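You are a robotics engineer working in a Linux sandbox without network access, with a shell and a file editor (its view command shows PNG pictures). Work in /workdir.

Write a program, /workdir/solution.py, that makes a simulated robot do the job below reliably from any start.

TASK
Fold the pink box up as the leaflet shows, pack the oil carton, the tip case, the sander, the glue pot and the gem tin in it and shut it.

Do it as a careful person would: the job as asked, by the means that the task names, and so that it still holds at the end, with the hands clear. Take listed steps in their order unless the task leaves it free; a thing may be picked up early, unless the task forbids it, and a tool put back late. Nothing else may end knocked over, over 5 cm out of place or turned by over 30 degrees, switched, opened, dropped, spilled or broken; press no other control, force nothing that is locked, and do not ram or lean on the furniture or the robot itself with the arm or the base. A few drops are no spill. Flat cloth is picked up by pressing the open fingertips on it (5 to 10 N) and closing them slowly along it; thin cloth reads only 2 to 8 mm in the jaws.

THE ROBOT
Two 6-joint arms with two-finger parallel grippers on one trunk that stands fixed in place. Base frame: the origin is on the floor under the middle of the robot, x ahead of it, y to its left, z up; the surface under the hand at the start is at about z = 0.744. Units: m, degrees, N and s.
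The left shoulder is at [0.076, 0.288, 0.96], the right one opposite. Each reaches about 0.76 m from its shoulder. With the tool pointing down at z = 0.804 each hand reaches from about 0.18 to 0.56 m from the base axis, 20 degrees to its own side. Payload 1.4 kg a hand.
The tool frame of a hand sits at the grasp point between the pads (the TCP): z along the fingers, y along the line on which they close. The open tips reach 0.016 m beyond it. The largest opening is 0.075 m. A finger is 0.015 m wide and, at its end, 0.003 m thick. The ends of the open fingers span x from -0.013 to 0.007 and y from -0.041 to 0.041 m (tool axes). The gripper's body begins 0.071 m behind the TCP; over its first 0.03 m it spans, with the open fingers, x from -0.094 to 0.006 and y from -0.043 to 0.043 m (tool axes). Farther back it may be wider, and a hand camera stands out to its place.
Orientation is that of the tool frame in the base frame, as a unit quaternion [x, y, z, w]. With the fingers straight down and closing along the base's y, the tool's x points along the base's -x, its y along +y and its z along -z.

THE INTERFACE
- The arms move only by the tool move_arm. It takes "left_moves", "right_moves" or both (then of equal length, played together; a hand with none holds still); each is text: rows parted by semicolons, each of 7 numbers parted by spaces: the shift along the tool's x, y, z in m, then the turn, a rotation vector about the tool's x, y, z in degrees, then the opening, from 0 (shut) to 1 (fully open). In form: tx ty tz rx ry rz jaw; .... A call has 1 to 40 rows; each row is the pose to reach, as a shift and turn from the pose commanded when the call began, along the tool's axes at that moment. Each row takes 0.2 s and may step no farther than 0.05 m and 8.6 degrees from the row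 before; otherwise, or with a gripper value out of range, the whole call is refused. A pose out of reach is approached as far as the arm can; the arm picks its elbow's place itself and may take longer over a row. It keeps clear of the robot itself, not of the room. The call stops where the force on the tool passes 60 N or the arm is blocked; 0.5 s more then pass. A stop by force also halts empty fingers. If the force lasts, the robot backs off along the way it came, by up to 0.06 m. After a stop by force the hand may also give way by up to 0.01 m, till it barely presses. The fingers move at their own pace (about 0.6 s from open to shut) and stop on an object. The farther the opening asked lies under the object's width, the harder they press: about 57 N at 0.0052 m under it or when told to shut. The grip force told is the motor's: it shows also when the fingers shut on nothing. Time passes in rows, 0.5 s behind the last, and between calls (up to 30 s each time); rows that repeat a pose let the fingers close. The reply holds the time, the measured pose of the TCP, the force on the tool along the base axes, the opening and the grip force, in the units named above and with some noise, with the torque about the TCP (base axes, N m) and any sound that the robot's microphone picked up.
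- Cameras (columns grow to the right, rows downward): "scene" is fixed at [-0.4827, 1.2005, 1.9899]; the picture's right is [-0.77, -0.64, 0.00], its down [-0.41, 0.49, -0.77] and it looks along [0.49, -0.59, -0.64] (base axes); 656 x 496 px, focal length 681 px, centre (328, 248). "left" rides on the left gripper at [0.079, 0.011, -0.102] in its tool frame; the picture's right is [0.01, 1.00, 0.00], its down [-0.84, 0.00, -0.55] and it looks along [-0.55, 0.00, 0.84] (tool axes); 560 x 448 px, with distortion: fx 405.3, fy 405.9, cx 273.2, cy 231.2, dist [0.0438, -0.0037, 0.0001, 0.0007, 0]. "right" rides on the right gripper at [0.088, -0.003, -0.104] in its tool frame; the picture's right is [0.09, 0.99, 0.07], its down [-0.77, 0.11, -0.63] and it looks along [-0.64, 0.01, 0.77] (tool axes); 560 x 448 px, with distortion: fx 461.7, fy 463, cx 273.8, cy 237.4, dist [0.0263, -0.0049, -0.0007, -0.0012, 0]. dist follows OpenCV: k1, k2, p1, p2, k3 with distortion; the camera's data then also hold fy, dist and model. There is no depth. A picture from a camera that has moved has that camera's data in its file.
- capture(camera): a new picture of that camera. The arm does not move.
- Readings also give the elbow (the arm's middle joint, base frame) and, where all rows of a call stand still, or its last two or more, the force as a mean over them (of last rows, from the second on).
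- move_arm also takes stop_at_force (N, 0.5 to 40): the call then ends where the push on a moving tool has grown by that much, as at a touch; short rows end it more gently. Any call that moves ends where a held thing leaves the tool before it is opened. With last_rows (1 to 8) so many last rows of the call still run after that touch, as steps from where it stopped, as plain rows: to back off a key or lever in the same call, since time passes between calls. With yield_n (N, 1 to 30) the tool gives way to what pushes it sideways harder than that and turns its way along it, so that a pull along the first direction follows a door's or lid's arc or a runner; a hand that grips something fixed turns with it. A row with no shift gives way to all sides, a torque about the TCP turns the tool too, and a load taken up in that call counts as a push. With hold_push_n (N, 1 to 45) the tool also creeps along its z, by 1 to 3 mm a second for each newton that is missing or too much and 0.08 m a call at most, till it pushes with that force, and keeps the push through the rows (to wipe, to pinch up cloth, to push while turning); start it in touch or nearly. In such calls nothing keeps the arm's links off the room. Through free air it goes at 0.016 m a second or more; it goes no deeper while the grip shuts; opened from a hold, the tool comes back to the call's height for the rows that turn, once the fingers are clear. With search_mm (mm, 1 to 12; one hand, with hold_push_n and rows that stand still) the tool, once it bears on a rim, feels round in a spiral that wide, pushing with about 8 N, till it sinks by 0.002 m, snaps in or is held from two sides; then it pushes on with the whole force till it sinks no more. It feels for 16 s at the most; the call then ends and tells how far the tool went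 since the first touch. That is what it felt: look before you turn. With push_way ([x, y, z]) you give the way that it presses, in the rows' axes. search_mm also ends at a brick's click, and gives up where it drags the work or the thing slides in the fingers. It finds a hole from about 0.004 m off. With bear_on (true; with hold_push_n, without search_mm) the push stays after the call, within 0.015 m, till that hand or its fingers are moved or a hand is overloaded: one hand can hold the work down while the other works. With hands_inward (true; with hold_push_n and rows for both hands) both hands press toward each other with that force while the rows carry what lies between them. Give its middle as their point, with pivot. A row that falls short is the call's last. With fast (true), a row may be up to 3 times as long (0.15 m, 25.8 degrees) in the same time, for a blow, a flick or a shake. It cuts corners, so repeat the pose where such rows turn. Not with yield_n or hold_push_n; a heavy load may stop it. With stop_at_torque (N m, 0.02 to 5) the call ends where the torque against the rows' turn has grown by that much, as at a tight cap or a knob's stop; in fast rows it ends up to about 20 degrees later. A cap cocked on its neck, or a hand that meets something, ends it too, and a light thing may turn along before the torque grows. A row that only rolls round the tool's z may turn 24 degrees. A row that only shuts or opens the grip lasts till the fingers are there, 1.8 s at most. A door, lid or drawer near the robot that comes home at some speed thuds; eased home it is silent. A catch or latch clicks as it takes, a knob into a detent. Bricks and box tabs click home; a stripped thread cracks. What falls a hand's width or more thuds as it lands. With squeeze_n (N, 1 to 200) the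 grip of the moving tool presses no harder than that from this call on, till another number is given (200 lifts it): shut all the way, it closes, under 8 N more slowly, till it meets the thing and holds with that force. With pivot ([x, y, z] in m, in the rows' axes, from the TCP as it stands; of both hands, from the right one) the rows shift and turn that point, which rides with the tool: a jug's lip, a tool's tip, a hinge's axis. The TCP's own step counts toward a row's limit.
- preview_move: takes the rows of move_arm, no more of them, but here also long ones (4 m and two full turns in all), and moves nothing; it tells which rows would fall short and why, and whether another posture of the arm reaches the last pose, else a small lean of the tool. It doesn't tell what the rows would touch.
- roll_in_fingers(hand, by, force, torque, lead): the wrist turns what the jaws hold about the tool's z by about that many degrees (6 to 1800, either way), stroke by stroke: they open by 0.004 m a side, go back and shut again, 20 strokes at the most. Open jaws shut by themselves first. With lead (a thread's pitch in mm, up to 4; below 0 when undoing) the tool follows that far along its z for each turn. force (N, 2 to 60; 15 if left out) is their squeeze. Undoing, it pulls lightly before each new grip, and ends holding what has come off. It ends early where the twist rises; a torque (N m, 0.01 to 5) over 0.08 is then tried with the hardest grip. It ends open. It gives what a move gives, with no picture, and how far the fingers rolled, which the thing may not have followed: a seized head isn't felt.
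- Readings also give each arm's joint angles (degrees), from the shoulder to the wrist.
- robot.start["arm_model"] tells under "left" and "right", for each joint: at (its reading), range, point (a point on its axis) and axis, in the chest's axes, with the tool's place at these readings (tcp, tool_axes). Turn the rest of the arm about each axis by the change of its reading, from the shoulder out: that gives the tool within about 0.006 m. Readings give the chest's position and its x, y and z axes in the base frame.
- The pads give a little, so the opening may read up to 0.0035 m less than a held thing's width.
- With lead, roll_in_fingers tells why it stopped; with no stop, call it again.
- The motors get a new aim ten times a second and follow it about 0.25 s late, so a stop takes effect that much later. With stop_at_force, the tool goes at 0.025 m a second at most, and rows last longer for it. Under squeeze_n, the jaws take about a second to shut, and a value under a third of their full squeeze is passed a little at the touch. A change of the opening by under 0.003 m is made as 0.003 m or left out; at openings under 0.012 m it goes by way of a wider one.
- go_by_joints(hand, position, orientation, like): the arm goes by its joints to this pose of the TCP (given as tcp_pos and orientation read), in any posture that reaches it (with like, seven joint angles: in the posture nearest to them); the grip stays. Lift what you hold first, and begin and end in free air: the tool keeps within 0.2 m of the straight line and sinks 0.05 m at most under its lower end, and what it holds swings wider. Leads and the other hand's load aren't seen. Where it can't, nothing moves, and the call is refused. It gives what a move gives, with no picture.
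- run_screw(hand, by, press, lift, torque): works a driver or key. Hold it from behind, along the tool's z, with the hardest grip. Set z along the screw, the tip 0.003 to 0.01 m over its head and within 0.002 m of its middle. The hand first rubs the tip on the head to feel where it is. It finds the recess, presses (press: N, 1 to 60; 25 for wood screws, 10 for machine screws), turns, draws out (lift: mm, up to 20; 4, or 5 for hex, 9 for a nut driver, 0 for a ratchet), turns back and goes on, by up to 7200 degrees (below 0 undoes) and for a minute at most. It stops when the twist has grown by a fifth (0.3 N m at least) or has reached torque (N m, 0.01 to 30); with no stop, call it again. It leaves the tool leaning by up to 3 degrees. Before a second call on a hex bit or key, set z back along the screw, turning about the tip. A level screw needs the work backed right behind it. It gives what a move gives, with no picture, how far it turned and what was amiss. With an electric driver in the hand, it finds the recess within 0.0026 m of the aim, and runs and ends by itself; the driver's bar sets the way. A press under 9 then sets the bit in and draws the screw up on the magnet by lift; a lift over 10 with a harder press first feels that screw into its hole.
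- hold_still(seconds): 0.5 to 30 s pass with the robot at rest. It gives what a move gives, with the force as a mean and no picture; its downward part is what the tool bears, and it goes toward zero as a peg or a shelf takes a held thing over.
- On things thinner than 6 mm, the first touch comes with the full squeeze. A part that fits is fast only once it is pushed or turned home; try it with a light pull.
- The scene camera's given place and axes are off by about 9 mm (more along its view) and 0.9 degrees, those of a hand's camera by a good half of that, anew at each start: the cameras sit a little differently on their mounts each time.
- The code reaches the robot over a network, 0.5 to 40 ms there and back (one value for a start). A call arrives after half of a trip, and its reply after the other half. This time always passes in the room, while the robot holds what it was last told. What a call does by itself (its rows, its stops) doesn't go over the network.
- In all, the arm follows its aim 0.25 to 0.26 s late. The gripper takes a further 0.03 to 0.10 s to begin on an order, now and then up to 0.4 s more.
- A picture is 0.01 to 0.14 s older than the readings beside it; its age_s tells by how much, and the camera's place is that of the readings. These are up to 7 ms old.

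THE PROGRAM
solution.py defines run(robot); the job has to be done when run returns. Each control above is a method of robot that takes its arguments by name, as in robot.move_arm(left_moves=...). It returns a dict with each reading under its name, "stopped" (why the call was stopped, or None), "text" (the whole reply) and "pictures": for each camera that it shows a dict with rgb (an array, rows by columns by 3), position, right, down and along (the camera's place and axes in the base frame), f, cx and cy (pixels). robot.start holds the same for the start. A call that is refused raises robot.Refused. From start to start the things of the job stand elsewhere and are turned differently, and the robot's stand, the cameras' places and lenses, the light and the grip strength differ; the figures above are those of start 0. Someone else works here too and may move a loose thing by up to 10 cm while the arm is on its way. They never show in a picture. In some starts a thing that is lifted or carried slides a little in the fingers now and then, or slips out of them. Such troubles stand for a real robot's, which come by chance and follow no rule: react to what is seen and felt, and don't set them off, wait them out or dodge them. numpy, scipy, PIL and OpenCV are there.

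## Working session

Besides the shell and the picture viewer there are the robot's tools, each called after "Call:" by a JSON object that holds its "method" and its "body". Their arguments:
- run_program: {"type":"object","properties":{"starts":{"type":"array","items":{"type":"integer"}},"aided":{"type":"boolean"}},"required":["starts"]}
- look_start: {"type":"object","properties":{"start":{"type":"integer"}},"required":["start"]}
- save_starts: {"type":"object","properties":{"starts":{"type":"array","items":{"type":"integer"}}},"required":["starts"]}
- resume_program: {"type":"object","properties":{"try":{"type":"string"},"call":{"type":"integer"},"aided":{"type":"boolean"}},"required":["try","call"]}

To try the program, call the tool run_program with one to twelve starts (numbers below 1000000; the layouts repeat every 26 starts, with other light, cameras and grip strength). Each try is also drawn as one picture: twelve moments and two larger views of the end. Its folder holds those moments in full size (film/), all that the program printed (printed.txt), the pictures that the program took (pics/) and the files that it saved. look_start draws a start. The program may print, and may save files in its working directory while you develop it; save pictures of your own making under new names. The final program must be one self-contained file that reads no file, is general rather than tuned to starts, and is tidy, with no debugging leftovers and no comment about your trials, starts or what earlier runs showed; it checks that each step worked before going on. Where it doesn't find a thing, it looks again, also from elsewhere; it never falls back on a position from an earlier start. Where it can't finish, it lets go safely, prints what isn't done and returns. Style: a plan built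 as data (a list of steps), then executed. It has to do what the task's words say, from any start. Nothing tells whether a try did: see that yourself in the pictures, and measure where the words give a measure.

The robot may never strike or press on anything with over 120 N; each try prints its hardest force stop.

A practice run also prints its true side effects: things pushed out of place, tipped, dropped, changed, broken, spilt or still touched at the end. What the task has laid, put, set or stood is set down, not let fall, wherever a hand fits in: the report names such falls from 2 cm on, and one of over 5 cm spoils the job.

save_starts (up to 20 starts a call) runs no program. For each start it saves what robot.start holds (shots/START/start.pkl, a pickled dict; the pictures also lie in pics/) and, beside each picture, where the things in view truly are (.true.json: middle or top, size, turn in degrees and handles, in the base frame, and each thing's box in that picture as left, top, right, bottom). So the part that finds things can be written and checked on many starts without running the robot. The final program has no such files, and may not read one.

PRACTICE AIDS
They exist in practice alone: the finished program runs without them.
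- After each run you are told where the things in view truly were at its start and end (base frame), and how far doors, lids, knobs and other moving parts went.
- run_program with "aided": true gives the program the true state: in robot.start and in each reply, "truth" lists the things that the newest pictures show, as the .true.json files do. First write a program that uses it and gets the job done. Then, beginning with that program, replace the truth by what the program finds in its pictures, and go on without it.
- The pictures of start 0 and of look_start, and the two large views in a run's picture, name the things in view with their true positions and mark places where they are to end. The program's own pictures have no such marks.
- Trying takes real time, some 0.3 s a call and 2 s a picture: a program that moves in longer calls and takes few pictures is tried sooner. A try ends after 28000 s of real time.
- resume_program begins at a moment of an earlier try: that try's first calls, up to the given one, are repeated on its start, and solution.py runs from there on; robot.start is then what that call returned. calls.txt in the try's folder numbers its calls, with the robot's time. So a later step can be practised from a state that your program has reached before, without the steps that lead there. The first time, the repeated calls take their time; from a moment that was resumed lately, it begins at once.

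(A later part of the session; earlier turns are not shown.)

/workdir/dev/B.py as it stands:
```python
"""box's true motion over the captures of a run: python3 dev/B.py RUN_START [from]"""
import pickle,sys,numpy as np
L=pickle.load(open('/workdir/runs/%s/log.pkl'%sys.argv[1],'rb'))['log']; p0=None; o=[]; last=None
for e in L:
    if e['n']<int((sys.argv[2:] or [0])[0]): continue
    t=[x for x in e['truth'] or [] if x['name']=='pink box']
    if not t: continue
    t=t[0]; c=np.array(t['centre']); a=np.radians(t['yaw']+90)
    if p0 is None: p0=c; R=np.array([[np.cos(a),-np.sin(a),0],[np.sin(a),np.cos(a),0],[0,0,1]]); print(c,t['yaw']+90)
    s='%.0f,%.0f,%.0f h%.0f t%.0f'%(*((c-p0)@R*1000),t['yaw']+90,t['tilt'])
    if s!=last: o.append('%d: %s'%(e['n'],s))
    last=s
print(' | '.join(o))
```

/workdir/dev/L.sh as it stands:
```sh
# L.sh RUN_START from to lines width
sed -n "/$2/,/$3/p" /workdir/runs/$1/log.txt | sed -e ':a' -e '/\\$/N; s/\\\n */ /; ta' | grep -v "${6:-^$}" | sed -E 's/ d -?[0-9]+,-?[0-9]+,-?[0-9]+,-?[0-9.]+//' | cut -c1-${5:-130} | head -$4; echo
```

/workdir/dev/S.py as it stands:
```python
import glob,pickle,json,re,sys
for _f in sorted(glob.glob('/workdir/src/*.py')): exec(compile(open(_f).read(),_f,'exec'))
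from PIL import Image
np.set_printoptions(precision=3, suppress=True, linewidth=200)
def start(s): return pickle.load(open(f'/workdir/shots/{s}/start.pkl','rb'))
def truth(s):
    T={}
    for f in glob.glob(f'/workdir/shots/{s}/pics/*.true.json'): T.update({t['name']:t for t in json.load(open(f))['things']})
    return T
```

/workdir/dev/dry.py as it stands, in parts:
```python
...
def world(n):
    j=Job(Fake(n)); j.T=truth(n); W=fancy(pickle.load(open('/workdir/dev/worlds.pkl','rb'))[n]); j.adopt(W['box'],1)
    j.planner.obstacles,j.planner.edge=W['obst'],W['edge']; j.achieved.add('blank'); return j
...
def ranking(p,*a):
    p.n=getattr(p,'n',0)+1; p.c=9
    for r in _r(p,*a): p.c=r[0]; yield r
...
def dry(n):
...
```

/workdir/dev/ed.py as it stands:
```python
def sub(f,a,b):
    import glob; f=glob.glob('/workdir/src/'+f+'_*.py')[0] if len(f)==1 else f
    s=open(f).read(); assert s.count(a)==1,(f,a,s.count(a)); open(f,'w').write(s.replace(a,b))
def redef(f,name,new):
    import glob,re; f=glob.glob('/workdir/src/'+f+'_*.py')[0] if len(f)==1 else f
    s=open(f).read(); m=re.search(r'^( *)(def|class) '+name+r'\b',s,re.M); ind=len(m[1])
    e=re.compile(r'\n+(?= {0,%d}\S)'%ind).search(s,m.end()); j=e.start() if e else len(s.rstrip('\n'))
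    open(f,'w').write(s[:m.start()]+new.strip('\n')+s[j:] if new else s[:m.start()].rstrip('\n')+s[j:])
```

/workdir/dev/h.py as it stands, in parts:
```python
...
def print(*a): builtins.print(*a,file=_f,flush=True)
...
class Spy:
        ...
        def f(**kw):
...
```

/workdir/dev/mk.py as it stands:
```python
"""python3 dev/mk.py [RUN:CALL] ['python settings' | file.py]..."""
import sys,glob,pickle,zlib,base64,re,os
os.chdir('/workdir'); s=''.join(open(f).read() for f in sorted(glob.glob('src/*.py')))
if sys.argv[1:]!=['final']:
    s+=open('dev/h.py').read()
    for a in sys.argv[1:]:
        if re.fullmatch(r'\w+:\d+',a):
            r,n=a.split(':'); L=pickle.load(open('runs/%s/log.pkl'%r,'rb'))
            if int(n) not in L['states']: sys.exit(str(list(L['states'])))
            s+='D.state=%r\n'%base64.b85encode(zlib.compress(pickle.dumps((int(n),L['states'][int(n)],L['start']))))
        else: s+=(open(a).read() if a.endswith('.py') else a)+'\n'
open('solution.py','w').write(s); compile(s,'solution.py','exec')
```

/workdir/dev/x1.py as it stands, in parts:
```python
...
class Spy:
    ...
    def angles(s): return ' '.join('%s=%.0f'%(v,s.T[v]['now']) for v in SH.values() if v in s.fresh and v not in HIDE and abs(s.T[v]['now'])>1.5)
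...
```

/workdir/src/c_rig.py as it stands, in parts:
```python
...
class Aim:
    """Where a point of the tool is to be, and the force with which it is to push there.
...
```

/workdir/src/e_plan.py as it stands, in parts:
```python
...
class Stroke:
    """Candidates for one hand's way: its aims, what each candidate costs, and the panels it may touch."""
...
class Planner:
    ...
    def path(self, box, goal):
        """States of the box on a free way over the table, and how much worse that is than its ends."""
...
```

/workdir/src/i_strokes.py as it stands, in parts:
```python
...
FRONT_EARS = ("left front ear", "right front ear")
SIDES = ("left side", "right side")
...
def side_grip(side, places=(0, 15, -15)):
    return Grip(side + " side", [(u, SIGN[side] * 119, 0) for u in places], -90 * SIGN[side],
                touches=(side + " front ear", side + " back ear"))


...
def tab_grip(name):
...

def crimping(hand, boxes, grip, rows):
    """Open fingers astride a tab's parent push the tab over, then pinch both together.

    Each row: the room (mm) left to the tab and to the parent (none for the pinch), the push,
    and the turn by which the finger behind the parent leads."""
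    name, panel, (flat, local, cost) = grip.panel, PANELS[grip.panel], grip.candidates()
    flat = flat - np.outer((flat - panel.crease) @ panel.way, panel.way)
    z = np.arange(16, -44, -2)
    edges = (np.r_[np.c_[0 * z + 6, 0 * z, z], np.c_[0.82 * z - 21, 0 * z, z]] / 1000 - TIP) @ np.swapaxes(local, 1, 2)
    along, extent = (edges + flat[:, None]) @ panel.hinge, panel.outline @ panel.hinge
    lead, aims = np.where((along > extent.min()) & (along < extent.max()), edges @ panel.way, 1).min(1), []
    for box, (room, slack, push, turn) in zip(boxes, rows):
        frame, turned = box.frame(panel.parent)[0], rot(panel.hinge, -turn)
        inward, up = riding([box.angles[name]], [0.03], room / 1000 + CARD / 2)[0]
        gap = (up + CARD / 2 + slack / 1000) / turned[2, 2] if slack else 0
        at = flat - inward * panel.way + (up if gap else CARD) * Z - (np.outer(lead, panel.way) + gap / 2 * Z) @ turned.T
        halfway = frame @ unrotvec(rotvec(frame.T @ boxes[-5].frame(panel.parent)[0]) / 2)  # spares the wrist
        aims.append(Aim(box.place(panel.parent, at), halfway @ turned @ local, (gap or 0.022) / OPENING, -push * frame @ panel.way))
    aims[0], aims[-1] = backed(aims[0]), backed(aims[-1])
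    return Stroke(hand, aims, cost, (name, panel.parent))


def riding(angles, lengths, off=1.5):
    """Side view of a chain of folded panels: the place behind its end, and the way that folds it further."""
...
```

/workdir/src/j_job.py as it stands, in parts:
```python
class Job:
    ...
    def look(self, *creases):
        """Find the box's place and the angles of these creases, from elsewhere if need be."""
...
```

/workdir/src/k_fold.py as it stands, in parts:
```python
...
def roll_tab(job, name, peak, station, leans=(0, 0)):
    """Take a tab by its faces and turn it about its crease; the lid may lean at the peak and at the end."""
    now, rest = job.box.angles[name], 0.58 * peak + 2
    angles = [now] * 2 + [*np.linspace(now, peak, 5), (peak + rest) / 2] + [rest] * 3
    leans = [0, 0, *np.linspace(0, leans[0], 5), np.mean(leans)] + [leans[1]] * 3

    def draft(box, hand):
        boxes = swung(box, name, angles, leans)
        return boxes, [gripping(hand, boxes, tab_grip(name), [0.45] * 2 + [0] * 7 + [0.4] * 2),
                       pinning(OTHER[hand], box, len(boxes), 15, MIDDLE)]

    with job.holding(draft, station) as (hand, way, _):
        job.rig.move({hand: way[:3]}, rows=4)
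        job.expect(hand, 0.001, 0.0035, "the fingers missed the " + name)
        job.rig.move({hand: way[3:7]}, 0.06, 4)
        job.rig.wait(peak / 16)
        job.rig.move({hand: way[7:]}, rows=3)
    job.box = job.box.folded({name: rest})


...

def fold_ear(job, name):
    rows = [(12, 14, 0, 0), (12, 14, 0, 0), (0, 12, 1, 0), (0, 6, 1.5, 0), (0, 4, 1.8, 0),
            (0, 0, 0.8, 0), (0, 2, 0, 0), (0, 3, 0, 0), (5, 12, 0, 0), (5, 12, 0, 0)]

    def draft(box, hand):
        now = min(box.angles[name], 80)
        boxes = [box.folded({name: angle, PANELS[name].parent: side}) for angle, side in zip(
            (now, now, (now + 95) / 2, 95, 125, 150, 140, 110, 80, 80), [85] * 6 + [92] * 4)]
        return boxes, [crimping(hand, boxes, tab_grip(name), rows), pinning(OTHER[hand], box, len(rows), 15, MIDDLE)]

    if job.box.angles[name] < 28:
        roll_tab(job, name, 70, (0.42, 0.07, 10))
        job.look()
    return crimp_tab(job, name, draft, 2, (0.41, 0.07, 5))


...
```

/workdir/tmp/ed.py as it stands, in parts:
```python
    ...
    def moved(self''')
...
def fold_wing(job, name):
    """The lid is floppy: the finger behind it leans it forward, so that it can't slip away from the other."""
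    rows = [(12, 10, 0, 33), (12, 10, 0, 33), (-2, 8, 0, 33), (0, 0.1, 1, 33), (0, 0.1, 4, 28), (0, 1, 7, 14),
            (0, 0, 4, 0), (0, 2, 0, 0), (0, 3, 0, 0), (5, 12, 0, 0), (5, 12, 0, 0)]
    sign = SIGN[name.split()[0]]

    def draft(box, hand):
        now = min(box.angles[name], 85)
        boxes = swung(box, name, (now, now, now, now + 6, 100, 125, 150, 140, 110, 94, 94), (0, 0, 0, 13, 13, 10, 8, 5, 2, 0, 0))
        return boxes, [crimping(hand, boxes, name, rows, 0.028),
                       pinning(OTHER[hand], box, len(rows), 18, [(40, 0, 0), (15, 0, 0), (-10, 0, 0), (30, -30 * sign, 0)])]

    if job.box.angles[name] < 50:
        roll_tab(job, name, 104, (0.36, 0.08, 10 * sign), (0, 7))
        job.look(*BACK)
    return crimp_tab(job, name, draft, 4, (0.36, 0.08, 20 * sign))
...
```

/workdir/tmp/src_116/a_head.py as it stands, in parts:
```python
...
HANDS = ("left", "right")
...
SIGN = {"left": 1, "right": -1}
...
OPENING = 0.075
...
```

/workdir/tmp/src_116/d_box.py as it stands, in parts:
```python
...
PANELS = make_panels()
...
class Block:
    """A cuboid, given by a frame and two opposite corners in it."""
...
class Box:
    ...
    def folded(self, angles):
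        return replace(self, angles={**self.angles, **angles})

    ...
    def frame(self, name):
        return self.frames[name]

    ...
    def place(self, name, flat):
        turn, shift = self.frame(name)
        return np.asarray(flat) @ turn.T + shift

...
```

```bash
cd /workdir && bash dev/L.sh 130_start42 '== front' '== end' 30 1500; python3 dev/mk.py 123_start39:162 'D.tries=1;D.stop="right back ear";D.verbose=("fold_ear",);D.snap=("scene",)' | tail -1
```

```text
== front wall #319 t486 cpu0
 > front_draft #319
  .stand right 3.0,0.9 rej0 0s
     0,0,-1 LS=84 LFE=92 RFE=92 LBE=92 RBE=93 FW=42  -0,-1,-2   0,-0,-5 LS=90 RS=85  glance v6 0.90 (455,169,-10) LS=90/90 RS=84/85 LFE=92/92 RFE=91/92 LBE=92/92 RBE=94/93 FW=42/42 WT=3/1
     -1,-1,-3   -1,-2,-3   2,2,6 FW=51  -2,-1,1   -6,-1,-3 FW=65  0,0,3   0,1,4 FW=77 WT=3 IW=3  -0,1,1 FW=88  -8,2,-1 FW=91 WT=9 IW=6  -7,2,-1   -5,2,-1 LFE=97 WT=12  -3,1,-1 LFE=102 IW=9  1,0,-0 LFE=110 WT=32 IW=13  8,-1,0 WT=54  8,-1,-0 LFE=106  5,-0,-1 LFE=101  3,-0,-2 WT=57  4,-0,0 LFE=99 WT=68  4,-0,0   6,2,3 WT=77  5,1,1 RS=88  0,-2,-4 WT=88  3,-2,-1 LFE=96 WT=91  4,0,3 IW=19  -2,-0,-5 RS=90 LFE=92 WT=96 IW=39  -2,-1,-6   -1,-1,-6   -0,-1,-5   -0,-0,-6   1,0,-4   1,1,-3 IW=35  4,-0,-4 LFE=90 IW=62  5,4,7 WT=92 IW=55  6,4,10 WT=70 IW=102  2,5,8 WT=67 IW=113  3,2,3   -0,0,-0   -1,1,0   gap 8.4 4,5,9
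     0,-1,-1   -0,-1,2   settle 0,0,0 e -0,-1,2  -0,-2,-0 WT=71 IW=109  !! 416 heard: click, click
     5,5,9 WT=80 IW=101  3,6,8   0,-1,-3 WT=82 IW=98  6,5,8 WT=88 IW=93  3,6,6   -1,-1,-5   5,5,8   3,6,6   -2,-1,-5   5,5,7   3,6,6   1,1,2 IW=89  0,-2,0   -1,-1,-3   2,-2,-0   -0,1,1   1,0,2   look v67 0.91 (458,169,-10) RS=90/90 RBE=91/93 FW=90/89 WT=90/90 IW=90/89
== end #454 t589 cpu3
```

Call:
{"method": "resume_program", "body": {"try": "123_start39", "call": 162, "aided": true}}

```text
start 39: the program ran to its end; ended at 271 s after 51 calls; force stops 0; side effects: none; picture: runs/131_start39/film.png
truly, at the start (base frame, m): pink box middle [0.435, 0.23, 0.75], turned -12.0 degrees; oil carton middle [0.592, -0.161, 0.766], turned 64.0 degrees; pink box inside top [0.435, 0.232, 0.751], turned -12.0 degrees; tip case middle [0.533, -0.151, 0.765], turned 48.0 degrees; sander middle [0.501, -0.097, 0.766], turned 57.0 degrees; glue pot middle [0.429, -0.122, 0.766], turned -1.0 degrees; gem tin middle [0.426, -0.069, 0.766], turned 41.0 degrees; pink box left front ear middle [0.296, 0.154, 0.75], turned to -0.0 degrees (shut 90.0, open 0.0); pink box left side middle [0.317, 0.255, 0.75], turned to -0.0 degrees (shut 90.0, open 0.0); pink box front wall middle [0.415, 0.132, 0.75], turned to -0.0 degrees (shut 90.0, open 0.0); pink box wall top middle [0.409, 0.105, 0.75], turned to -0.0 degrees (shut 90.0, open 0.0); pink box inner wall middle [0.404, 0.079, 0.75], turned to -0.0 degrees (shut 90.0, open 0.0); pink box left back ear middle [0.337, 0.353, 0.75], turned to 0.0 degrees (shut 90.0, open 0.0); pink box back wall middle [0.455, 0.329, 0.75], turned to -0.0 degrees (shut 90.0, open 0.0); pink box right front ear middle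 [0.533, 0.106, 0.75], turned to -0.0 degrees (shut 90.0, open 0.0); pink box right side middle [0.553, 0.206, 0.75], turned to 0.0 degrees (shut 90.0, open 0.0)
truly, at the end (base frame, m): pink box middle [0.405, 0.185, 0.75], turned -109.0 degrees; oil carton middle [0.592, -0.161, 0.766], turned 64.0 degrees; pink box inside top [0.406, 0.184, 0.751], turned -109.0 degrees; tip case middle [0.533, -0.151, 0.765], turned 48.0 degrees; sander middle [0.501, -0.097, 0.766], turned 57.0 degrees; glue pot middle [0.429, -0.122, 0.766], turned -1.0 degrees; gem tin middle [0.426, -0.069, 0.766], turned 41.0 degrees; pink box right front ear middle [0.316, 0.147, 0.772], turned to 94.0 degrees (shut 90.0, open 0.0); pink box right side middle [0.373, 0.096, 0.774], turned to 94.4 degrees (shut 90.0, open 0.0); pink box wall top middle [0.284, 0.227, 0.75], turned to -0.0 degrees (shut 90.0, open 0.0); pink box front wall middle [0.309, 0.218, 0.75], turned to 0.0 degrees (shut 90.0, open 0.0); pink box inner wall middle [0.258, 0.236, 0.75], turned to -0.0 degrees (shut 90.0, open 0.0); pink box left front ear middle [0.342, 0.316, 0.773], turned to -8.7 degrees (shut 90.0, open 0.0); pink box left side middle [0.437, 0.278, 0.774], turned to 84.8 degrees (shut 90.0, open 0.0); pink box right back ear middle [0.467, 0.06, 0.774], turned to -5.1 degrees (shut 90.0, open 0.0); pink box back wall middle [0.5, 0.152, 0.75], turned to -0.0 degrees (shut 90.0, open 0.0)
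truly, parts that move: pink box left front ear turns from 90 (shut) to 0 (open) degrees: -0 at the start, -21.6 to -0 on the way, -8.7 at the end; pink box left side turns from 90 (shut) to 0 (open) degrees: -0 at the start, -0 to 143.9 on the way, 84.8 at the end; pink box front wall turns from 90 (shut) to 0 (open) degrees: -0 at the start, -0 to 0.1 on the way, 0 at the end; pink box wall top turns from 90 (shut) to 0 (open) degrees: -0 at the start, -0 to -0 on the way, -0 at the end; pink box inner wall turns from 90 (shut) to 0 (open) degrees: -0 at the start, -0 to -0 on the way, -0 at the end; pink box left back ear turns from 90 (shut) to 0 (open) degrees: 0 at the start, -21.6 to 0 on the way, -8.6 at the end; pink box back wall turns from 90 (shut) to 0 (open) degrees: -0 at the start, -0.3 to -0 on the way, -0 at the end; pink box right front ear turns from 90 (shut) to 0 (open) degrees: -0 at the start, -17.3 to 96.1 on the way, 94 at the end
```

```bash
cd /workdir && bash dev/L.sh 131_start39 '== right' '== end' 30 150; python3 dev/B.py 131_start39; grep -n "ear" src/d_box.py | cut -c1-200
```

```text
== right front ear #162 t235 cpu1
 > fold_ear #162
  .stand right -,0.1 rej1 2s
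    167 l -40,30,13 e-2,-1,-2 g0.0 LS=85 RS=83 LFE=-9 RFE=38 LBE=-9
    169 l -40,30,1 e-4,-1,1 g0.0 
    171 l -40,30,1 e-5,-1,-0 g0.0 
  glance v6 0.88 (401,180,-20) LS=85/85 RS=83/83 LFE=-9/-9 RFE=39/38 LBE=-9/-9 RBE=-7/-5
    176 r -124,-107,79 e0,-1,-0 g23.0 RBE=-5
    178 r -143,-103,27 e0,-1,-0 g23.0 
    180 r -125,-92,28 e1,-0,1 g40.1 RS=88 RFE=63
    182 r -110,-88,28 e3,3,3 g37.2 RFE=81
    184 r -95,-89,28 e2,7,5 g31.4 RFE=96
    186 r -86,-96,28 e-7,9,6 g14.4 RS=94
    gap 14.4 -3,11,6
    188 r -89,-87,27 e-6,-1,8 g24.7 
    190 r -102,-83,27 e-2,0,5 g33.6 
    192 r -123,-88,27 e-1,0,0 g41.5 
    194 r -104,-89,79 e-2,-1,2 g41.5 
    196 l -40,30,1 e-3,-3,1 g0.0 
    198 l -40,30,13 e1,-1,1 g0.0 
    200 l -40,30,71 e1,-1,1 g0.0 
  look v22 0.91 (402,178,-20) RS=95/94 RFE=94/94
GAVE UP right front ear
    209 l -123,-18,220 e1,0,1 g74.9 r -88,-169,198 e-0,-0,1 g74.6 
    211 l -123,-18,220 e1,0,1 g74.9 r -88,-169,198 e-0,-0,1 g74.6 
== end #213 t271 cpu4

[0.404 0.185 0.75 ] -19.0
167: 0,0,0 h-19 t0 | 186: 1,0,0 h-19 t0
25:        "front ear": ("side", -73.3 * X, -X, [(-73.3, 99.5), (-73.3, 143), (-116, 143), (-134, 133), (-134, 99.5)]),
26:        "back ear": ("side", 73.3 * X, X, [(128, 99.5), (128, 132.5), (110, 143), (73.3, 143), (73.3, 99.5)]),
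119:        return all((-45 if "ear" in name else -8) < self.angles[name] < (93 if name in ("front wall", *BACK) else 110)
```

```bash
cd /workdir && python3 - <<'E'
import sys; sys.path.insert(0,'dev')
from ed import *
sub('i',"def crimping(hand, boxes, grip, rows):","def crimping(hand, boxes, grip, rows, outward=0):")
sub('i',"and the turn by which the finger behind the parent leads.","and the turn by which the finger behind the parent leads. A share of the push goes outward.")
sub('i',"""        aims.append(Aim(box.place(panel.parent, at), halfway @ turned @ local, (gap or 0.022) / OPENING, -push * frame @ panel.way))
""","""        aims.append(Aim(box.place(panel.parent, at), halfway @ turned @ local, (gap or 0.022) / OPENING,
                        -push * frame @ (panel.way + outward * Z)))
""")
sub('k',"crimping(hand, boxes, tab_grip(name), rows)","crimping(hand, boxes, tab_grip(name), rows, 0.7)")
sub('k',"def fold_ear(job, name):\n",'def fold_ear(job, name):\n    """The side is kept from leaning in, or the ear would catch in the floor\'s crease."""\n')
E
python3 dev/mk.py 123_start39:162 'D.tries=1;D.stop="right back ear";D.verbose=("fold_ear",);D.snap=("scene",)' | tail -1
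```

```text
(no output)
```

Call:
{"method": "resume_program", "body": {"try": "123_start39", "call": 162, "aided": true}}

```text
start 39: the program ran to its end; ended at 270 s after 51 calls; force stops 0; side effects: none; picture: runs/132_start39/film.png
truly, at the start (base frame, m): pink box middle [0.435, 0.23, 0.75], turned -12.0 degrees; oil carton middle [0.592, -0.161, 0.766], turned 64.0 degrees; pink box inside top [0.435, 0.232, 0.751], turned -12.0 degrees; tip case middle [0.533, -0.151, 0.765], turned 48.0 degrees; sander middle [0.501, -0.097, 0.766], turned 57.0 degrees; glue pot middle [0.429, -0.122, 0.766], turned -1.0 degrees; gem tin middle [0.426, -0.069, 0.766], turned 41.0 degrees; pink box left front ear middle [0.296, 0.154, 0.75], turned to -0.0 degrees (shut 90.0, open 0.0); pink box left side middle [0.317, 0.255, 0.75], turned to -0.0 degrees (shut 90.0, open 0.0); pink box front wall middle [0.415, 0.132, 0.75], turned to -0.0 degrees (shut 90.0, open 0.0); pink box wall top middle [0.409, 0.105, 0.75], turned to -0.0 degrees (shut 90.0, open 0.0); pink box inner wall middle [0.404, 0.079, 0.75], turned to -0.0 degrees (shut 90.0, open 0.0); pink box left back ear middle [0.337, 0.353, 0.75], turned to 0.0 degrees (shut 90.0, open 0.0); pink box back wall middle [0.455, 0.329, 0.75], turned to -0.0 degrees (shut 90.0, open 0.0); pink box right front ear middle [0.533, 0.106, 0.75], turned to -0.0 degrees (shut 90.0, open 0.0); pink box right side middle [0.553, 0.206, 0.75], turned to 0.0 degrees (shut 90.0, open 0.0)
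truly, at the end (base frame, m): pink box middle [0.404, 0.185, 0.75], turned -109.0 degrees; oil carton middle [0.592, -0.161, 0.766], turned 64.0 degrees; pink box inside top [0.406, 0.184, 0.751], turned -109.0 degrees; tip case middle [0.533, -0.151, 0.765], turned 48.0 degrees; sander middle [0.501, -0.097, 0.766], turned 57.0 degrees; glue pot middle [0.429, -0.122, 0.766], turned -1.0 degrees; gem tin middle [0.426, -0.069, 0.766], turned 41.0 degrees; pink box right front ear middle [0.296, 0.144, 0.776], turned to 57.6 degrees (shut 90.0, open 0.0); pink box right side middle [0.372, 0.092, 0.774], turned to 84.2 degrees (shut 90.0, open 0.0); pink box wall top middle [0.284, 0.227, 0.75], turned to -0.0 degrees (shut 90.0, open 0.0); pink box inner wall middle [0.258, 0.236, 0.75], turned to -0.0 degrees (shut 90.0, open 0.0); pink box front wall middle [0.309, 0.218, 0.75], turned to 0.0 degrees (shut 90.0, open 0.0); pink box left front ear middle [0.342, 0.316, 0.773], turned to -8.7 degrees (shut 90.0, open 0.0); pink box right back ear middle [0.465, 0.056, 0.773], turned to -5.1 degrees (shut 90.0, open 0.0); pink box left side middle [0.437, 0.278, 0.774], turned to 84.8 degrees (shut 90.0, open 0.0); pink box back wall middle [0.5, 0.152, 0.75], turned to -0.0 degrees (shut 90.0, open 0.0)
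truly, parts that move: pink box left front ear turns from 90 (shut) to 0 (open) degrees: -0 at the start, -8.7 to -0 on the way, -8.7 at the end; pink box left side turns from 90 (shut) to 0 (open) degrees: -0 at the start, -0 to 84.8 on the way, 84.8 at the end; pink box front wall turns from 90 (shut) to 0 (open) degrees: -0 at the start, -0 to -0 on the way, 0 at the end; pink box wall top turns from 90 (shut) to 0 (open) degrees: -0 at the start, -0 to -0 on the way, -0 at the end; pink box inner wall turns from 90 (shut) to 0 (open) degrees: -0 at the start, -0 to -0 on the way, -0 at the end; pink box left back ear turns from 90 (shut) to 0 (open) degrees: 0 at the start, -8.7 to 0 on the way, -8.6 at the end; pink box back wall turns from 90 (shut) to 0 (open) degrees: -0 at the start, -0 to -0 on the way, -0 at the end; pink box right front ear turns from 90 (shut) to 0 (open) degrees: -0 at the start, -0 to 104.7 on the way, 57.6 at the end
```

```bash
cd /workdir && bash dev/L.sh 132_start39 'glance' '== end' 30 150 ' l -'; python3 dev/mk.py 123_start39:179 'D.tries=1;D.stop="right back ear";D.verbose=("fold_ear",);D.snap=("scene",)' | tail -1
```

```text
  glance v6 0.84 (401,180,-20) LS=85/85 RS=82/83 LFE=-9/-9 RFE=39/38 LBE=-9/-9 RBE=-7/-5
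    176 r -124,-107,79 e0,-0,0 g23.0 
    178 r -143,-103,27 e0,-1,-0 g23.0 
    180 r -125,-92,28 e0,-4,1 g40.3 RS=87 RFE=60
    182 r -110,-88,28 e2,-2,3 g37.2 RFE=80
    184 r -95,-89,28 e3,0,5 g32.2 RFE=103
    186 r -86,-96,28 e-6,7,7 g13.0 RS=92
    gap 13.0 -3,8,7
    188 r -89,-87,27 e-6,-4,8 g24.0 RFE=99
    190 r -102,-83,27 e-1,-1,8 g33.1 RFE=82
    192 r -123,-88,27 e0,3,7 g42.0 RFE=59
    194 r -104,-89,79 e-1,1,3 g42.0 RS=84
  look v22 0.92 (402,179,-20) RFE=57/58
GAVE UP right front ear
== end #213 t270 cpu3
```

Call:
{"method": "resume_program", "body": {"try": "123_start39", "call": 179, "aided": true}}

```text
start 39: the program ran to its end; ended at 296 s after 51 calls; force stops 0; side effects: none; picture: runs/133_start39/film.png
truly, at the start (base frame, m): pink box middle [0.435, 0.23, 0.75], turned -12.0 degrees; oil carton middle [0.592, -0.161, 0.766], turned 64.0 degrees; pink box inside top [0.435, 0.232, 0.751], turned -12.0 degrees; tip case middle [0.533, -0.151, 0.765], turned 48.0 degrees; sander middle [0.501, -0.097, 0.766], turned 57.0 degrees; glue pot middle [0.429, -0.122, 0.766], turned -1.0 degrees; gem tin middle [0.426, -0.069, 0.766], turned 41.0 degrees; pink box left front ear middle [0.296, 0.154, 0.75], turned to -0.0 degrees (shut 90.0, open 0.0); pink box left side middle [0.317, 0.255, 0.75], turned to -0.0 degrees (shut 90.0, open 0.0); pink box front wall middle [0.415, 0.132, 0.75], turned to -0.0 degrees (shut 90.0, open 0.0); pink box wall top middle [0.409, 0.105, 0.75], turned to -0.0 degrees (shut 90.0, open 0.0); pink box inner wall middle [0.404, 0.079, 0.75], turned to -0.0 degrees (shut 90.0, open 0.0); pink box left back ear middle [0.337, 0.353, 0.75], turned to 0.0 degrees (shut 90.0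, open 0.0); pink box back wall middle [0.455, 0.329, 0.75], turned to -0.0 degrees (shut 90.0, open 0.0); pink box right front ear middle [0.533, 0.106, 0.75], turned to -0.0 degrees (shut 90.0, open 0.0); pink box right side middle [0.553, 0.206, 0.75], turned to 0.0 degrees (shut 90.0, open 0.0)
truly, at the end (base frame, m): pink box middle [0.405, 0.183, 0.75], turned -108.0 degrees; oil carton middle [0.592, -0.161, 0.766], turned 64.0 degrees; pink box inside top [0.407, 0.183, 0.751], turned -108.0 degrees; tip case middle [0.533, -0.151, 0.765], turned 48.0 degrees; sander middle [0.501, -0.097, 0.766], turned 57.0 degrees; glue pot middle [0.429, -0.122, 0.766], turned -1.0 degrees; gem tin middle [0.426, -0.069, 0.766], turned 41.0 degrees; pink box right side middle [0.375, 0.094, 0.774], turned to 94.7 degrees (shut 90.0, open 0.0); pink box right front ear middle [0.317, 0.144, 0.771], turned to 94.1 degrees (shut 90.0, open 0.0); pink box left front ear middle [0.341, 0.313, 0.773], turned to -8.7 degrees (shut 90.0, open 0.0); pink box wall top middle [0.284, 0.224, 0.75], turned to -0.0 degrees (shut 90.0, open 0.0); pink box front wall middle [0.31, 0.215, 0.75], turned to 0.0 degrees (shut 90.0, open 0.0); pink box inner wall middle [0.258, 0.232, 0.75], turned to -0.0 degrees (shut 90.0, open 0.0); pink box left side middle [0.436, 0.277, 0.774], turned to 84.8 degrees (shut 90.0, open 0.0); pink box right back ear middle [0.47, 0.06, 0.774], turned to -5.1 degrees (shut 90.0, open 0.0); pink box back wall middle [0.501, 0.152, 0.75], turned to 0.0 degrees (shut 90.0, open 0.0)
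truly, parts that move: pink box left front ear turns from 90 (shut) to 0 (open) degrees: -0 at the start, -8.7 to -0 on the way, -8.7 at the end; pink box left side turns from 90 (shut) to 0 (open) degrees: -0 at the start, -0 to 84.8 on the way, 84.8 at the end; pink box front wall turns from 90 (shut) to 0 (open) degrees: -0 at the start, -0 to -0 on the way, 0 at the end; pink box wall top turns from 90 (shut) to 0 (open) degrees: -0 at the start, -0 to -0 on the way, -0 at the end; pink box inner wall turns from 90 (shut) to 0 (open) degrees: -0 at the start, -0 to -0 on the way, -0 at the end; pink box left back ear turns from 90 (shut) to 0 (open) degrees: 0 at the start, -8.7 to 0 on the way, -8.6 at the end; pink box back wall turns from 90 (shut) to 0 (open) degrees: -0 at the start, -0 to -0 on the way, 0 at the end; pink box right front ear turns from 90 (shut) to 0 (open) degrees: -0 at the start, -0 to 96.2 on the way, 94.1 at the end
```

```bash
cd /workdir && bash dev/L.sh 133_start39 'glance' '== end' 30 150 ' l -'
```

```text
  glance v6 0.81 (401,180,-20) LS=84/85 RS=95/95 LFE=-9/-9 RFE=95/94 LBE=-9/-9 RBE=-7/-5
    193 r -109,-98,82 e1,-0,-0 g43.0 
    195 r -118,-93,28 e-1,-0,-0 g43.0 
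    197 r -102,-91,28 e4,-4,-2 g43.0 
    199 r -99,-88,28 e2,-7,-3 g38.6 
    201 r -84,-89,28 e-8,-3,-0 g30.0 
    203 r -74,-96,28 e-16,6,2 g12.0 
    gap 12.0 -13,11,2
    205 r -78,-87,27 e-11,-6,6 g24.7 
    207 r -91,-83,27 e-2,-5,5 g32.9 
    209 r -111,-88,27 e-1,-0,1 g41.8 
    211 r -102,-90,81 e-0,-0,0 g41.8 
    213 l 40,30,1 e-3,-3,1 g0.0 
    215 l 40,30,13 e1,-2,0 g0.0 
    217 l 40,30,72 e-0,-2,1 g0.0 
  look v22 0.89 (402,177,-19) 
GAVE UP right front ear
== end #230 t296 cpu3
```

```bash
cd /workdir && python3 - <<'E'
import sys; sys.path.insert(0,'dev')
from ed import *
sub('i',"""    return Stroke(hand, aims, cost, (name, panel.parent))


def riding""","""    overhang = (edges @ panel.way)[:, ::len(z)].min(1) - lead  # a finger that leans over a tab also presses it down
    return Stroke(hand, aims, cost + outward * (np.maximum(overhang, 0) / 0.012) ** 2, (name, panel.parent))


def riding""")
sub('k',"return crimp_tab(job, name, draft, 2, (0.41, 0.07, 5))","return crimp_tab(job, name, draft, 2, (0.46 if name in FRONT_EARS else 0.41, 0.07, 5))")
E
tail -8 dev/dry.py; cat > tmp/e1.py <<'E'
import sys; sys.argv=['x']
exec(open('/workdir/dev/dry.py').read())
j=world(13); j.box=j.box.folded({'left side':85,'right side':85})
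def crimp_tab(job,name,draft,*a):
    o=[]
    for h in HANDS:
        try:
            c,w=next(job.planner.ranking(*draft(job.box,h))); a=w[h][4].axes; u=job.box.frame('floor')[0][:,0]
            o.append('%s%.1f(t%+.0f x%+.0f)'%(h[0],c,np.degrees(np.arcsin(a[:,2]@u)),np.sign(a[:,0]@u)))
        except StopIteration: pass
    return ' '.join(o)
j.planner.obstacles={'board':Block(np.eye(3),np.array([2.,2,0]),-np.ones(3)*.01,np.ones(3)*.01)}
for pose in ((.37,.07,0),(.40,.18,-20),(.42,.07,10),(.45,.07,0),(.48,.08,0),(.46,.18,0),(.48,.2,10),(.46,.2,-15)):
    j.box=j.box.moved(*pose); o=[]
    for n in ('right front ear','left front ear','right back ear','left back ear'):
        b=j.box; j.box=b.folded({n:38}); o.append(fold_ear(j,n)); j.box=b
    print(pose,' | '.join(o))
E
python3 tmp/e1.py
```

```text
        OUT.append('|'+''.join(w[0] for w in step.subject.upper().split()))
        try:
            for _ in range(4 if 'side' in step.subject else 1): step.attempt(j,step.subject)
        except Failed as e: OUT.append('FAIL'); j.box=j.box.folded({'back wall':49,'lid':44} if step.subject=='back wall' else dict.fromkeys(FRONT if step.subject=='front wall' else [step.subject],88))
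        j.achieved.add(step.subject)
    print(n,*OUT,'n%d cpu%.0f t%.0f'%(j.planner.n,time.time()-t,j.rig.reply['t']),flush=True)
if __name__=='__main__' and sys.argv[0].endswith('dry.py'):
    import multiprocessing as mp; mp.Pool(2).map(dry,list(map(int,sys.argv[1:])),1)
(0.37, 0.07, 0) r3.3(t-10 x-1) | l3.3(t-10 x-1) | l1.8(t+20 x-1) r0.1(t+10 x-1) | l0.1(t+0 x-1)
(0.4, 0.18, -20) r0.5(t-20 x+1) | l0.6(t+10 x-1) | l1.7(t+10 x-1) r0.4(t+20 x-1) | l0.2(t+10 x-1)
(0.42, 0.07, 10) l3.6(t+0 x-1) r0.6(t+20 x-1) | l1.2(t+0 x-1) | r0.5(t+20 x-1) | l0.1(t+0 x-1)
(0.45, 0.07, 0) r0.4(t+20 x-1) | l0.4(t+20 x-1) | r0.6(t+20 x-1) | l0.1(t+10 x-1)
(0.48, 0.08, 0) l5.5(t+0 x-1) r0.2(t+30 x-1) | l0.3(t+30 x-1) | r1.0(t+30 x-1) | l0.4(t+20 x-1)
(0.46, 0.18, 0) r0.3(t+20 x-1) | l0.7(t+10 x-1) | l1.8(t+30 x-1) | l0.2(t+10 x-1)
(0.48, 0.2, 10) r0.2(t+30 x-1) | l0.7(t+10 x-1) | l1.8(t+30 x-1) | l0.2(t+10 x-1)
(0.46, 0.2, -15) l3.1(t+20 x-1) r0.1(t+0 x+1) | l0.3(t+30 x-1) | l1.0(t+20 x-1) | l0.5(t+20 x-1)
```

```bash
cd /workdir && python3 - <<'E'
import sys; sys.path.insert(0,'dev')
from ed import *
sub('k',"""    if job.box.angles[name] < 28:
        roll_tab(job, name, 70, (0.42, 0.07, 10))
        job.look()
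    return crimp_tab(job, name, draft, 2, (0.46 if name in FRONT_EARS else 0.41, 0.07, 5))
""","""    if job.box.angles[side] > 91:
        roll_tab(job, side, 78, station)
        job.look(name)
    if job.box.angles[name] < 28:
        roll_tab(job, name, 70, station)
        job.look()
    return crimp_tab(job, name, draft, 2, station)
""")
sub('k',"""            (0, 0, 0.8, 0), (0, 2, 0, 0), (0, 3, 0, 0), (5, 12, 0, 0), (5, 12, 0, 0)]

    def draft(box, hand):
        now = min(box.angles[name], 80)
        boxes = [box.folded({name: angle, PANELS[name].parent: side}) for angle, side in zip(
""","""            (0, 0, 0.8, 0), (0, 2, 0, 0), (0, 3, 0, 0), (5, 12, 0, 0), (5, 12, 0, 0)]
    side, station = PANELS[name].parent, (0.45, 0.07, 0)

    def draft(box, hand):
        now = min(box.angles[name], 80)
        boxes = [box.folded({name: angle, side: upright}) for angle, upright in zip(
""")
sub('k',"now, rest = job.box.angles[name], 0.58 * peak + 2","now, rest = job.box.angles[name], 83 if name in SIDES else 0.58 * peak + 2")
sub('i',"""    sign = SIGN[name.split()[0]]
    if "wing" in name:""","""    sign = SIGN[name.split()[0]]
    if name in SIDES:
        return side_grip(name.split()[0])
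    if "wing" in name:""")
E
python3 dev/mk.py 123_start39:179 'D.tries=3;D.stop="front wall"' | tail -1
```

```text
(no output)
```

Call:
{"method": "resume_program", "body": {"try": "123_start39", "call": 179, "aided": true}}

```text
start 39: the program ran to its end; ended at 514 s after 154 calls; force stops 0; side effects: none; picture: runs/134_start39/film.png
truly, at the start (base frame, m): pink box middle [0.435, 0.23, 0.75], turned -12.0 degrees; oil carton middle [0.592, -0.161, 0.766], turned 64.0 degrees; pink box inside top [0.435, 0.232, 0.751], turned -12.0 degrees; tip case middle [0.533, -0.151, 0.765], turned 48.0 degrees; sander middle [0.501, -0.097, 0.766], turned 57.0 degrees; glue pot middle [0.429, -0.122, 0.766], turned -1.0 degrees; gem tin middle [0.426, -0.069, 0.766], turned 41.0 degrees; pink box left front ear middle [0.296, 0.154, 0.75], turned to -0.0 degrees (shut 90.0, open 0.0); pink box left side middle [0.317, 0.255, 0.75], turned to -0.0 degrees (shut 90.0, open 0.0); pink box front wall middle [0.415, 0.132, 0.75], turned to -0.0 degrees (shut 90.0, open 0.0); pink box wall top middle [0.409, 0.105, 0.75], turned to -0.0 degrees (shut 90.0, open 0.0); pink box inner wall middle [0.404, 0.079, 0.75], turned to -0.0 degrees (shut 90.0, open 0.0); pink box left back ear middle [0.337, 0.353, 0.75], turned to 0.0 degrees (shut 90.0, open 0.0); pink box back wall middle [0.455, 0.329, 0.75], turned to -0.0 degrees (shut 90.0, open 0.0); pink box right front ear middle [0.533, 0.106, 0.75], turned to -0.0 degrees (shut 90.0, open 0.0); pink box right side middle [0.553, 0.206, 0.75], turned to 0.0 degrees (shut 90.0, open 0.0)
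truly, at the end (base frame, m): pink box middle [0.405, 0.185, 0.75], turned -109.0 degrees; oil carton middle [0.592, -0.161, 0.766], turned 64.0 degrees; pink box inside top [0.407, 0.184, 0.751], turned -109.0 degrees; pink box left front ear middle [0.36, 0.274, 0.777], turned to 93.1 degrees (shut 90.0, open 0.0); pink box right side middle [0.373, 0.091, 0.774], turned to 83.1 degrees (shut 90.0, open 0.0); pink box right back ear middle [0.45, 0.093, 0.777], turned to 92.5 degrees (shut 90.0, open 0.0); pink box left side middle [0.437, 0.279, 0.774], turned to 83.2 degrees (shut 90.0, open 0.0); pink box right front ear middle [0.314, 0.141, 0.777], turned to 92.1 degrees (shut 90.0, open 0.0); pink box front wall middle [0.31, 0.217, 0.75], turned to 0.3 degrees (shut 90.0, open 0.0); pink box left back ear middle [0.497, 0.231, 0.777], turned to 92.4 degrees (shut 90.0, open 0.0); pink box wall top middle [0.284, 0.226, 0.75], turned to -0.0 degrees (shut 90.0, open 0.0); pink box inner wall middle [0.258, 0.235, 0.75], turned to -0.0 degrees (shut 90.0, open 0.0); pink box back wall middle [0.501, 0.153, 0.75], turned to 0.2 degrees (shut 90.0, open 0.0); pink box right lid wing middle [0.559, 0.017, 0.75], turned to 0.2 degrees (shut 90.0, open 0.0); pink box lid middle [0.591, 0.122, 0.75], turned to -0.2 degrees (shut 90.0, open 0.0); kit goods board middle [0.498, -0.115, 0.753], turned -122.0 degrees
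truly, parts that move: pink box left front ear turns from 90 (shut) to 0 (open) degrees: -0 at the start, -9 to 172 on the way, 93.1 at the end; pink box left side turns from 90 (shut) to 0 (open) degrees: -0 at the start, -0 to 85.6 on the way, 83.2 at the end; pink box front wall turns from 90 (shut) to 0 (open) degrees: -0 at the start, -0 to 0.3 on the way, 0.3 at the end; pink box wall top turns from 90 (shut) to 0 (open) degrees: -0 at the start, -0 to -0 on the way, -0 at the end; pink box inner wall turns from 90 (shut) to 0 (open) degrees: -0 at the start, -0 to -0 on the way, -0 at the end; pink box left back ear turns from 90 (shut) to 0 (open) degrees: 0 at the start, -9.2 to 172 on the way, 92.4 at the end; pink box back wall turns from 90 (shut) to 0 (open) degrees: -0 at the start, -0.4 to 0.2 on the way, 0.2 at the end; pink box right front ear turns from 90 (shut) to 0 (open) degrees: -0 at the start, -0 to 172 on the way, 92.1 at the end
```

```bash
cd /workdir && bash dev/L.sh 134_start39 '== right' '== end' 60 130 'glance'; /usr/bin/time -f '%M kB' python3 dev/dry.py 2 12 3 5 2>&1 | cut -c1-420
```

```text
== right front ear #179 t259 cpu0
 > roll_tab #179
  .stand right 4.7,0.2 rej2 3s
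  !! 185 left hand out of reach, approached as far as the arm can: row 4 (row 4: the arm would meet the other arm; shor
right front ear: a pose was out of reach
  !! 191 right hand out of reach, approached as far as the arm can: row 2 (row 2: the arm would meet the other arm; sho
  look v3 0.89 (402,179,-20) LS=84/85 RS=95/95 LFE=-9/-9 RFE=93/94 LBE=-9/? RBE=-6/-5
 > roll_tab #201
  .stand right 3.1,0.2 rej0 2s
  look v9 0.90 (402,178,-19) RS=83/82 RFE=54/54
 > fold_ear #218
  .stand right -,0.5 rej0 1s
    gap 4.3 -4,-1,-2
  look v15 0.89 (402,178,-19) RFE=92/92
== right back ear #234 t351 cpu11
 > roll_tab #234
  .stand right 0.6,0.2 rej0 2s
  look v21 0.89 (403,178,-19) RBE=39/38
 > fold_ear #251
  .stand right 2.6,0.4 rej1 2s
    gap 4.1 4,-3,0
  look v27 0.90 (403,178,-19) RBE=93/92
== left front ear #269 t410 cpu16
 > roll_tab #269
  .stand left 0.1,- rej0 0s
  look v33 0.89 (402,178,-19) LFE=39/38
 > fold_ear #285
  .stand left 0.6,- rej0 0s
    gap 4.3 2,2,3
  look v39 0.88 (403,178,-19) LFE=92/93
== left back ear #301 t461 cpu18
 > roll_tab #301
  .stand left 0.1,- rej0 1s
  look v45 0.89 (403,178,-19) LBE=40/39
 > fold_ear #317
  .stand left 0.1,- rej0 1s
    gap 4.6 7,1,3
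  look v51 0.88 (402,179,-19) LBE=93/92
== end #333 t514 cpu21

bash: line 1057: /usr/bin/time: No such file or directory
```

```bash
cd /workdir && sed -i "s/'n%d cpu%.0f t%.0f'%(j.planner.n,time.time()-t,j.rig.reply\['t'\])/'n%d cpu%.0f t%.0f mb%d'%(j.planner.n,time.time()-t,j.rig.reply['t'],__import__('resource').getrusage(0).ru_maxrss\/1000)/" dev/dry.py && timeout 560 python3 dev/dry.py 2 12 3 5 0 15 2>&1 | sed -E 's/ [lr]0\.[0-5]//g' | cut -c1-330
```

```text
12 |LSARS |RFE r0.6 |RBE |LFE |LBE |FW |BW [42,16,-20] r1.7 |LW [40,8,0] [40,8,20] |RW [40,8,-10] [40,8,-20] r0.6 |F |L [40,10,70] n134 cpu58 t739 mb200
2 |LSARS |RFE r0.6 [46,12,0] |RBE [40,12,0] |LFE [46,12,0] l0.6 |LBE |FW |BW [46,28,-20] r1.4 |LW [38,12,0] l0.8 [36,14,20] |RW [38,12,-10] [36,14,-20] |F r0.6 |L [36,12,70] n174 cpu75 t782 mb196
3 |LSARS |RFE [44,14,0] |RBE r1.0 |LFE [50,14,0] |LBE |FW |BW [48,24,-20] r1.6 |LW [44,14,30] |RW [38,14,0] [36,12,-20] |F r0.7 |L [36,12,70] n164 cpu67 t757 mb206
5 |LSARS |RFE |RBE [44,8,0] |LFE |LBE |FW |BW [40,22,-20] r1.6 |LW [38,8,0] [36,10,20] |RW [38,8,-10] [36,10,-20] |F |L [36,10,70] n140 cpu62 t732 mb200
0 |LSARS |RFE [44,8,0] |RBE |LFE |LBE |FW |BW [38,20,-20] r1.6 |LW [38,8,0] l0.6 l1.0 |RW [36,10,-20] |F |L [36,10,70] n122 cpu53 t709 mb206
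15 |LSARS |RFE [44,4,0] |RBE |LFE |LBE |FW |BW [40,18,-40] r1.4 r0.8 |LW [38,8,0] l0.6 [36,10,20] |RW [38,8,-10] [36,10,-20] |F |L [36,10,70] n138 cpu60 t730 mb200
```

```bash
cd /workdir && python3 dev/mk.py '' | tail -1; python3 -m pyflakes solution.py 2>&1 | head -5; rm -rf tmp/src_135; cp -r src tmp/src_135
```

```text
python3.13: No module named pyflakes
```

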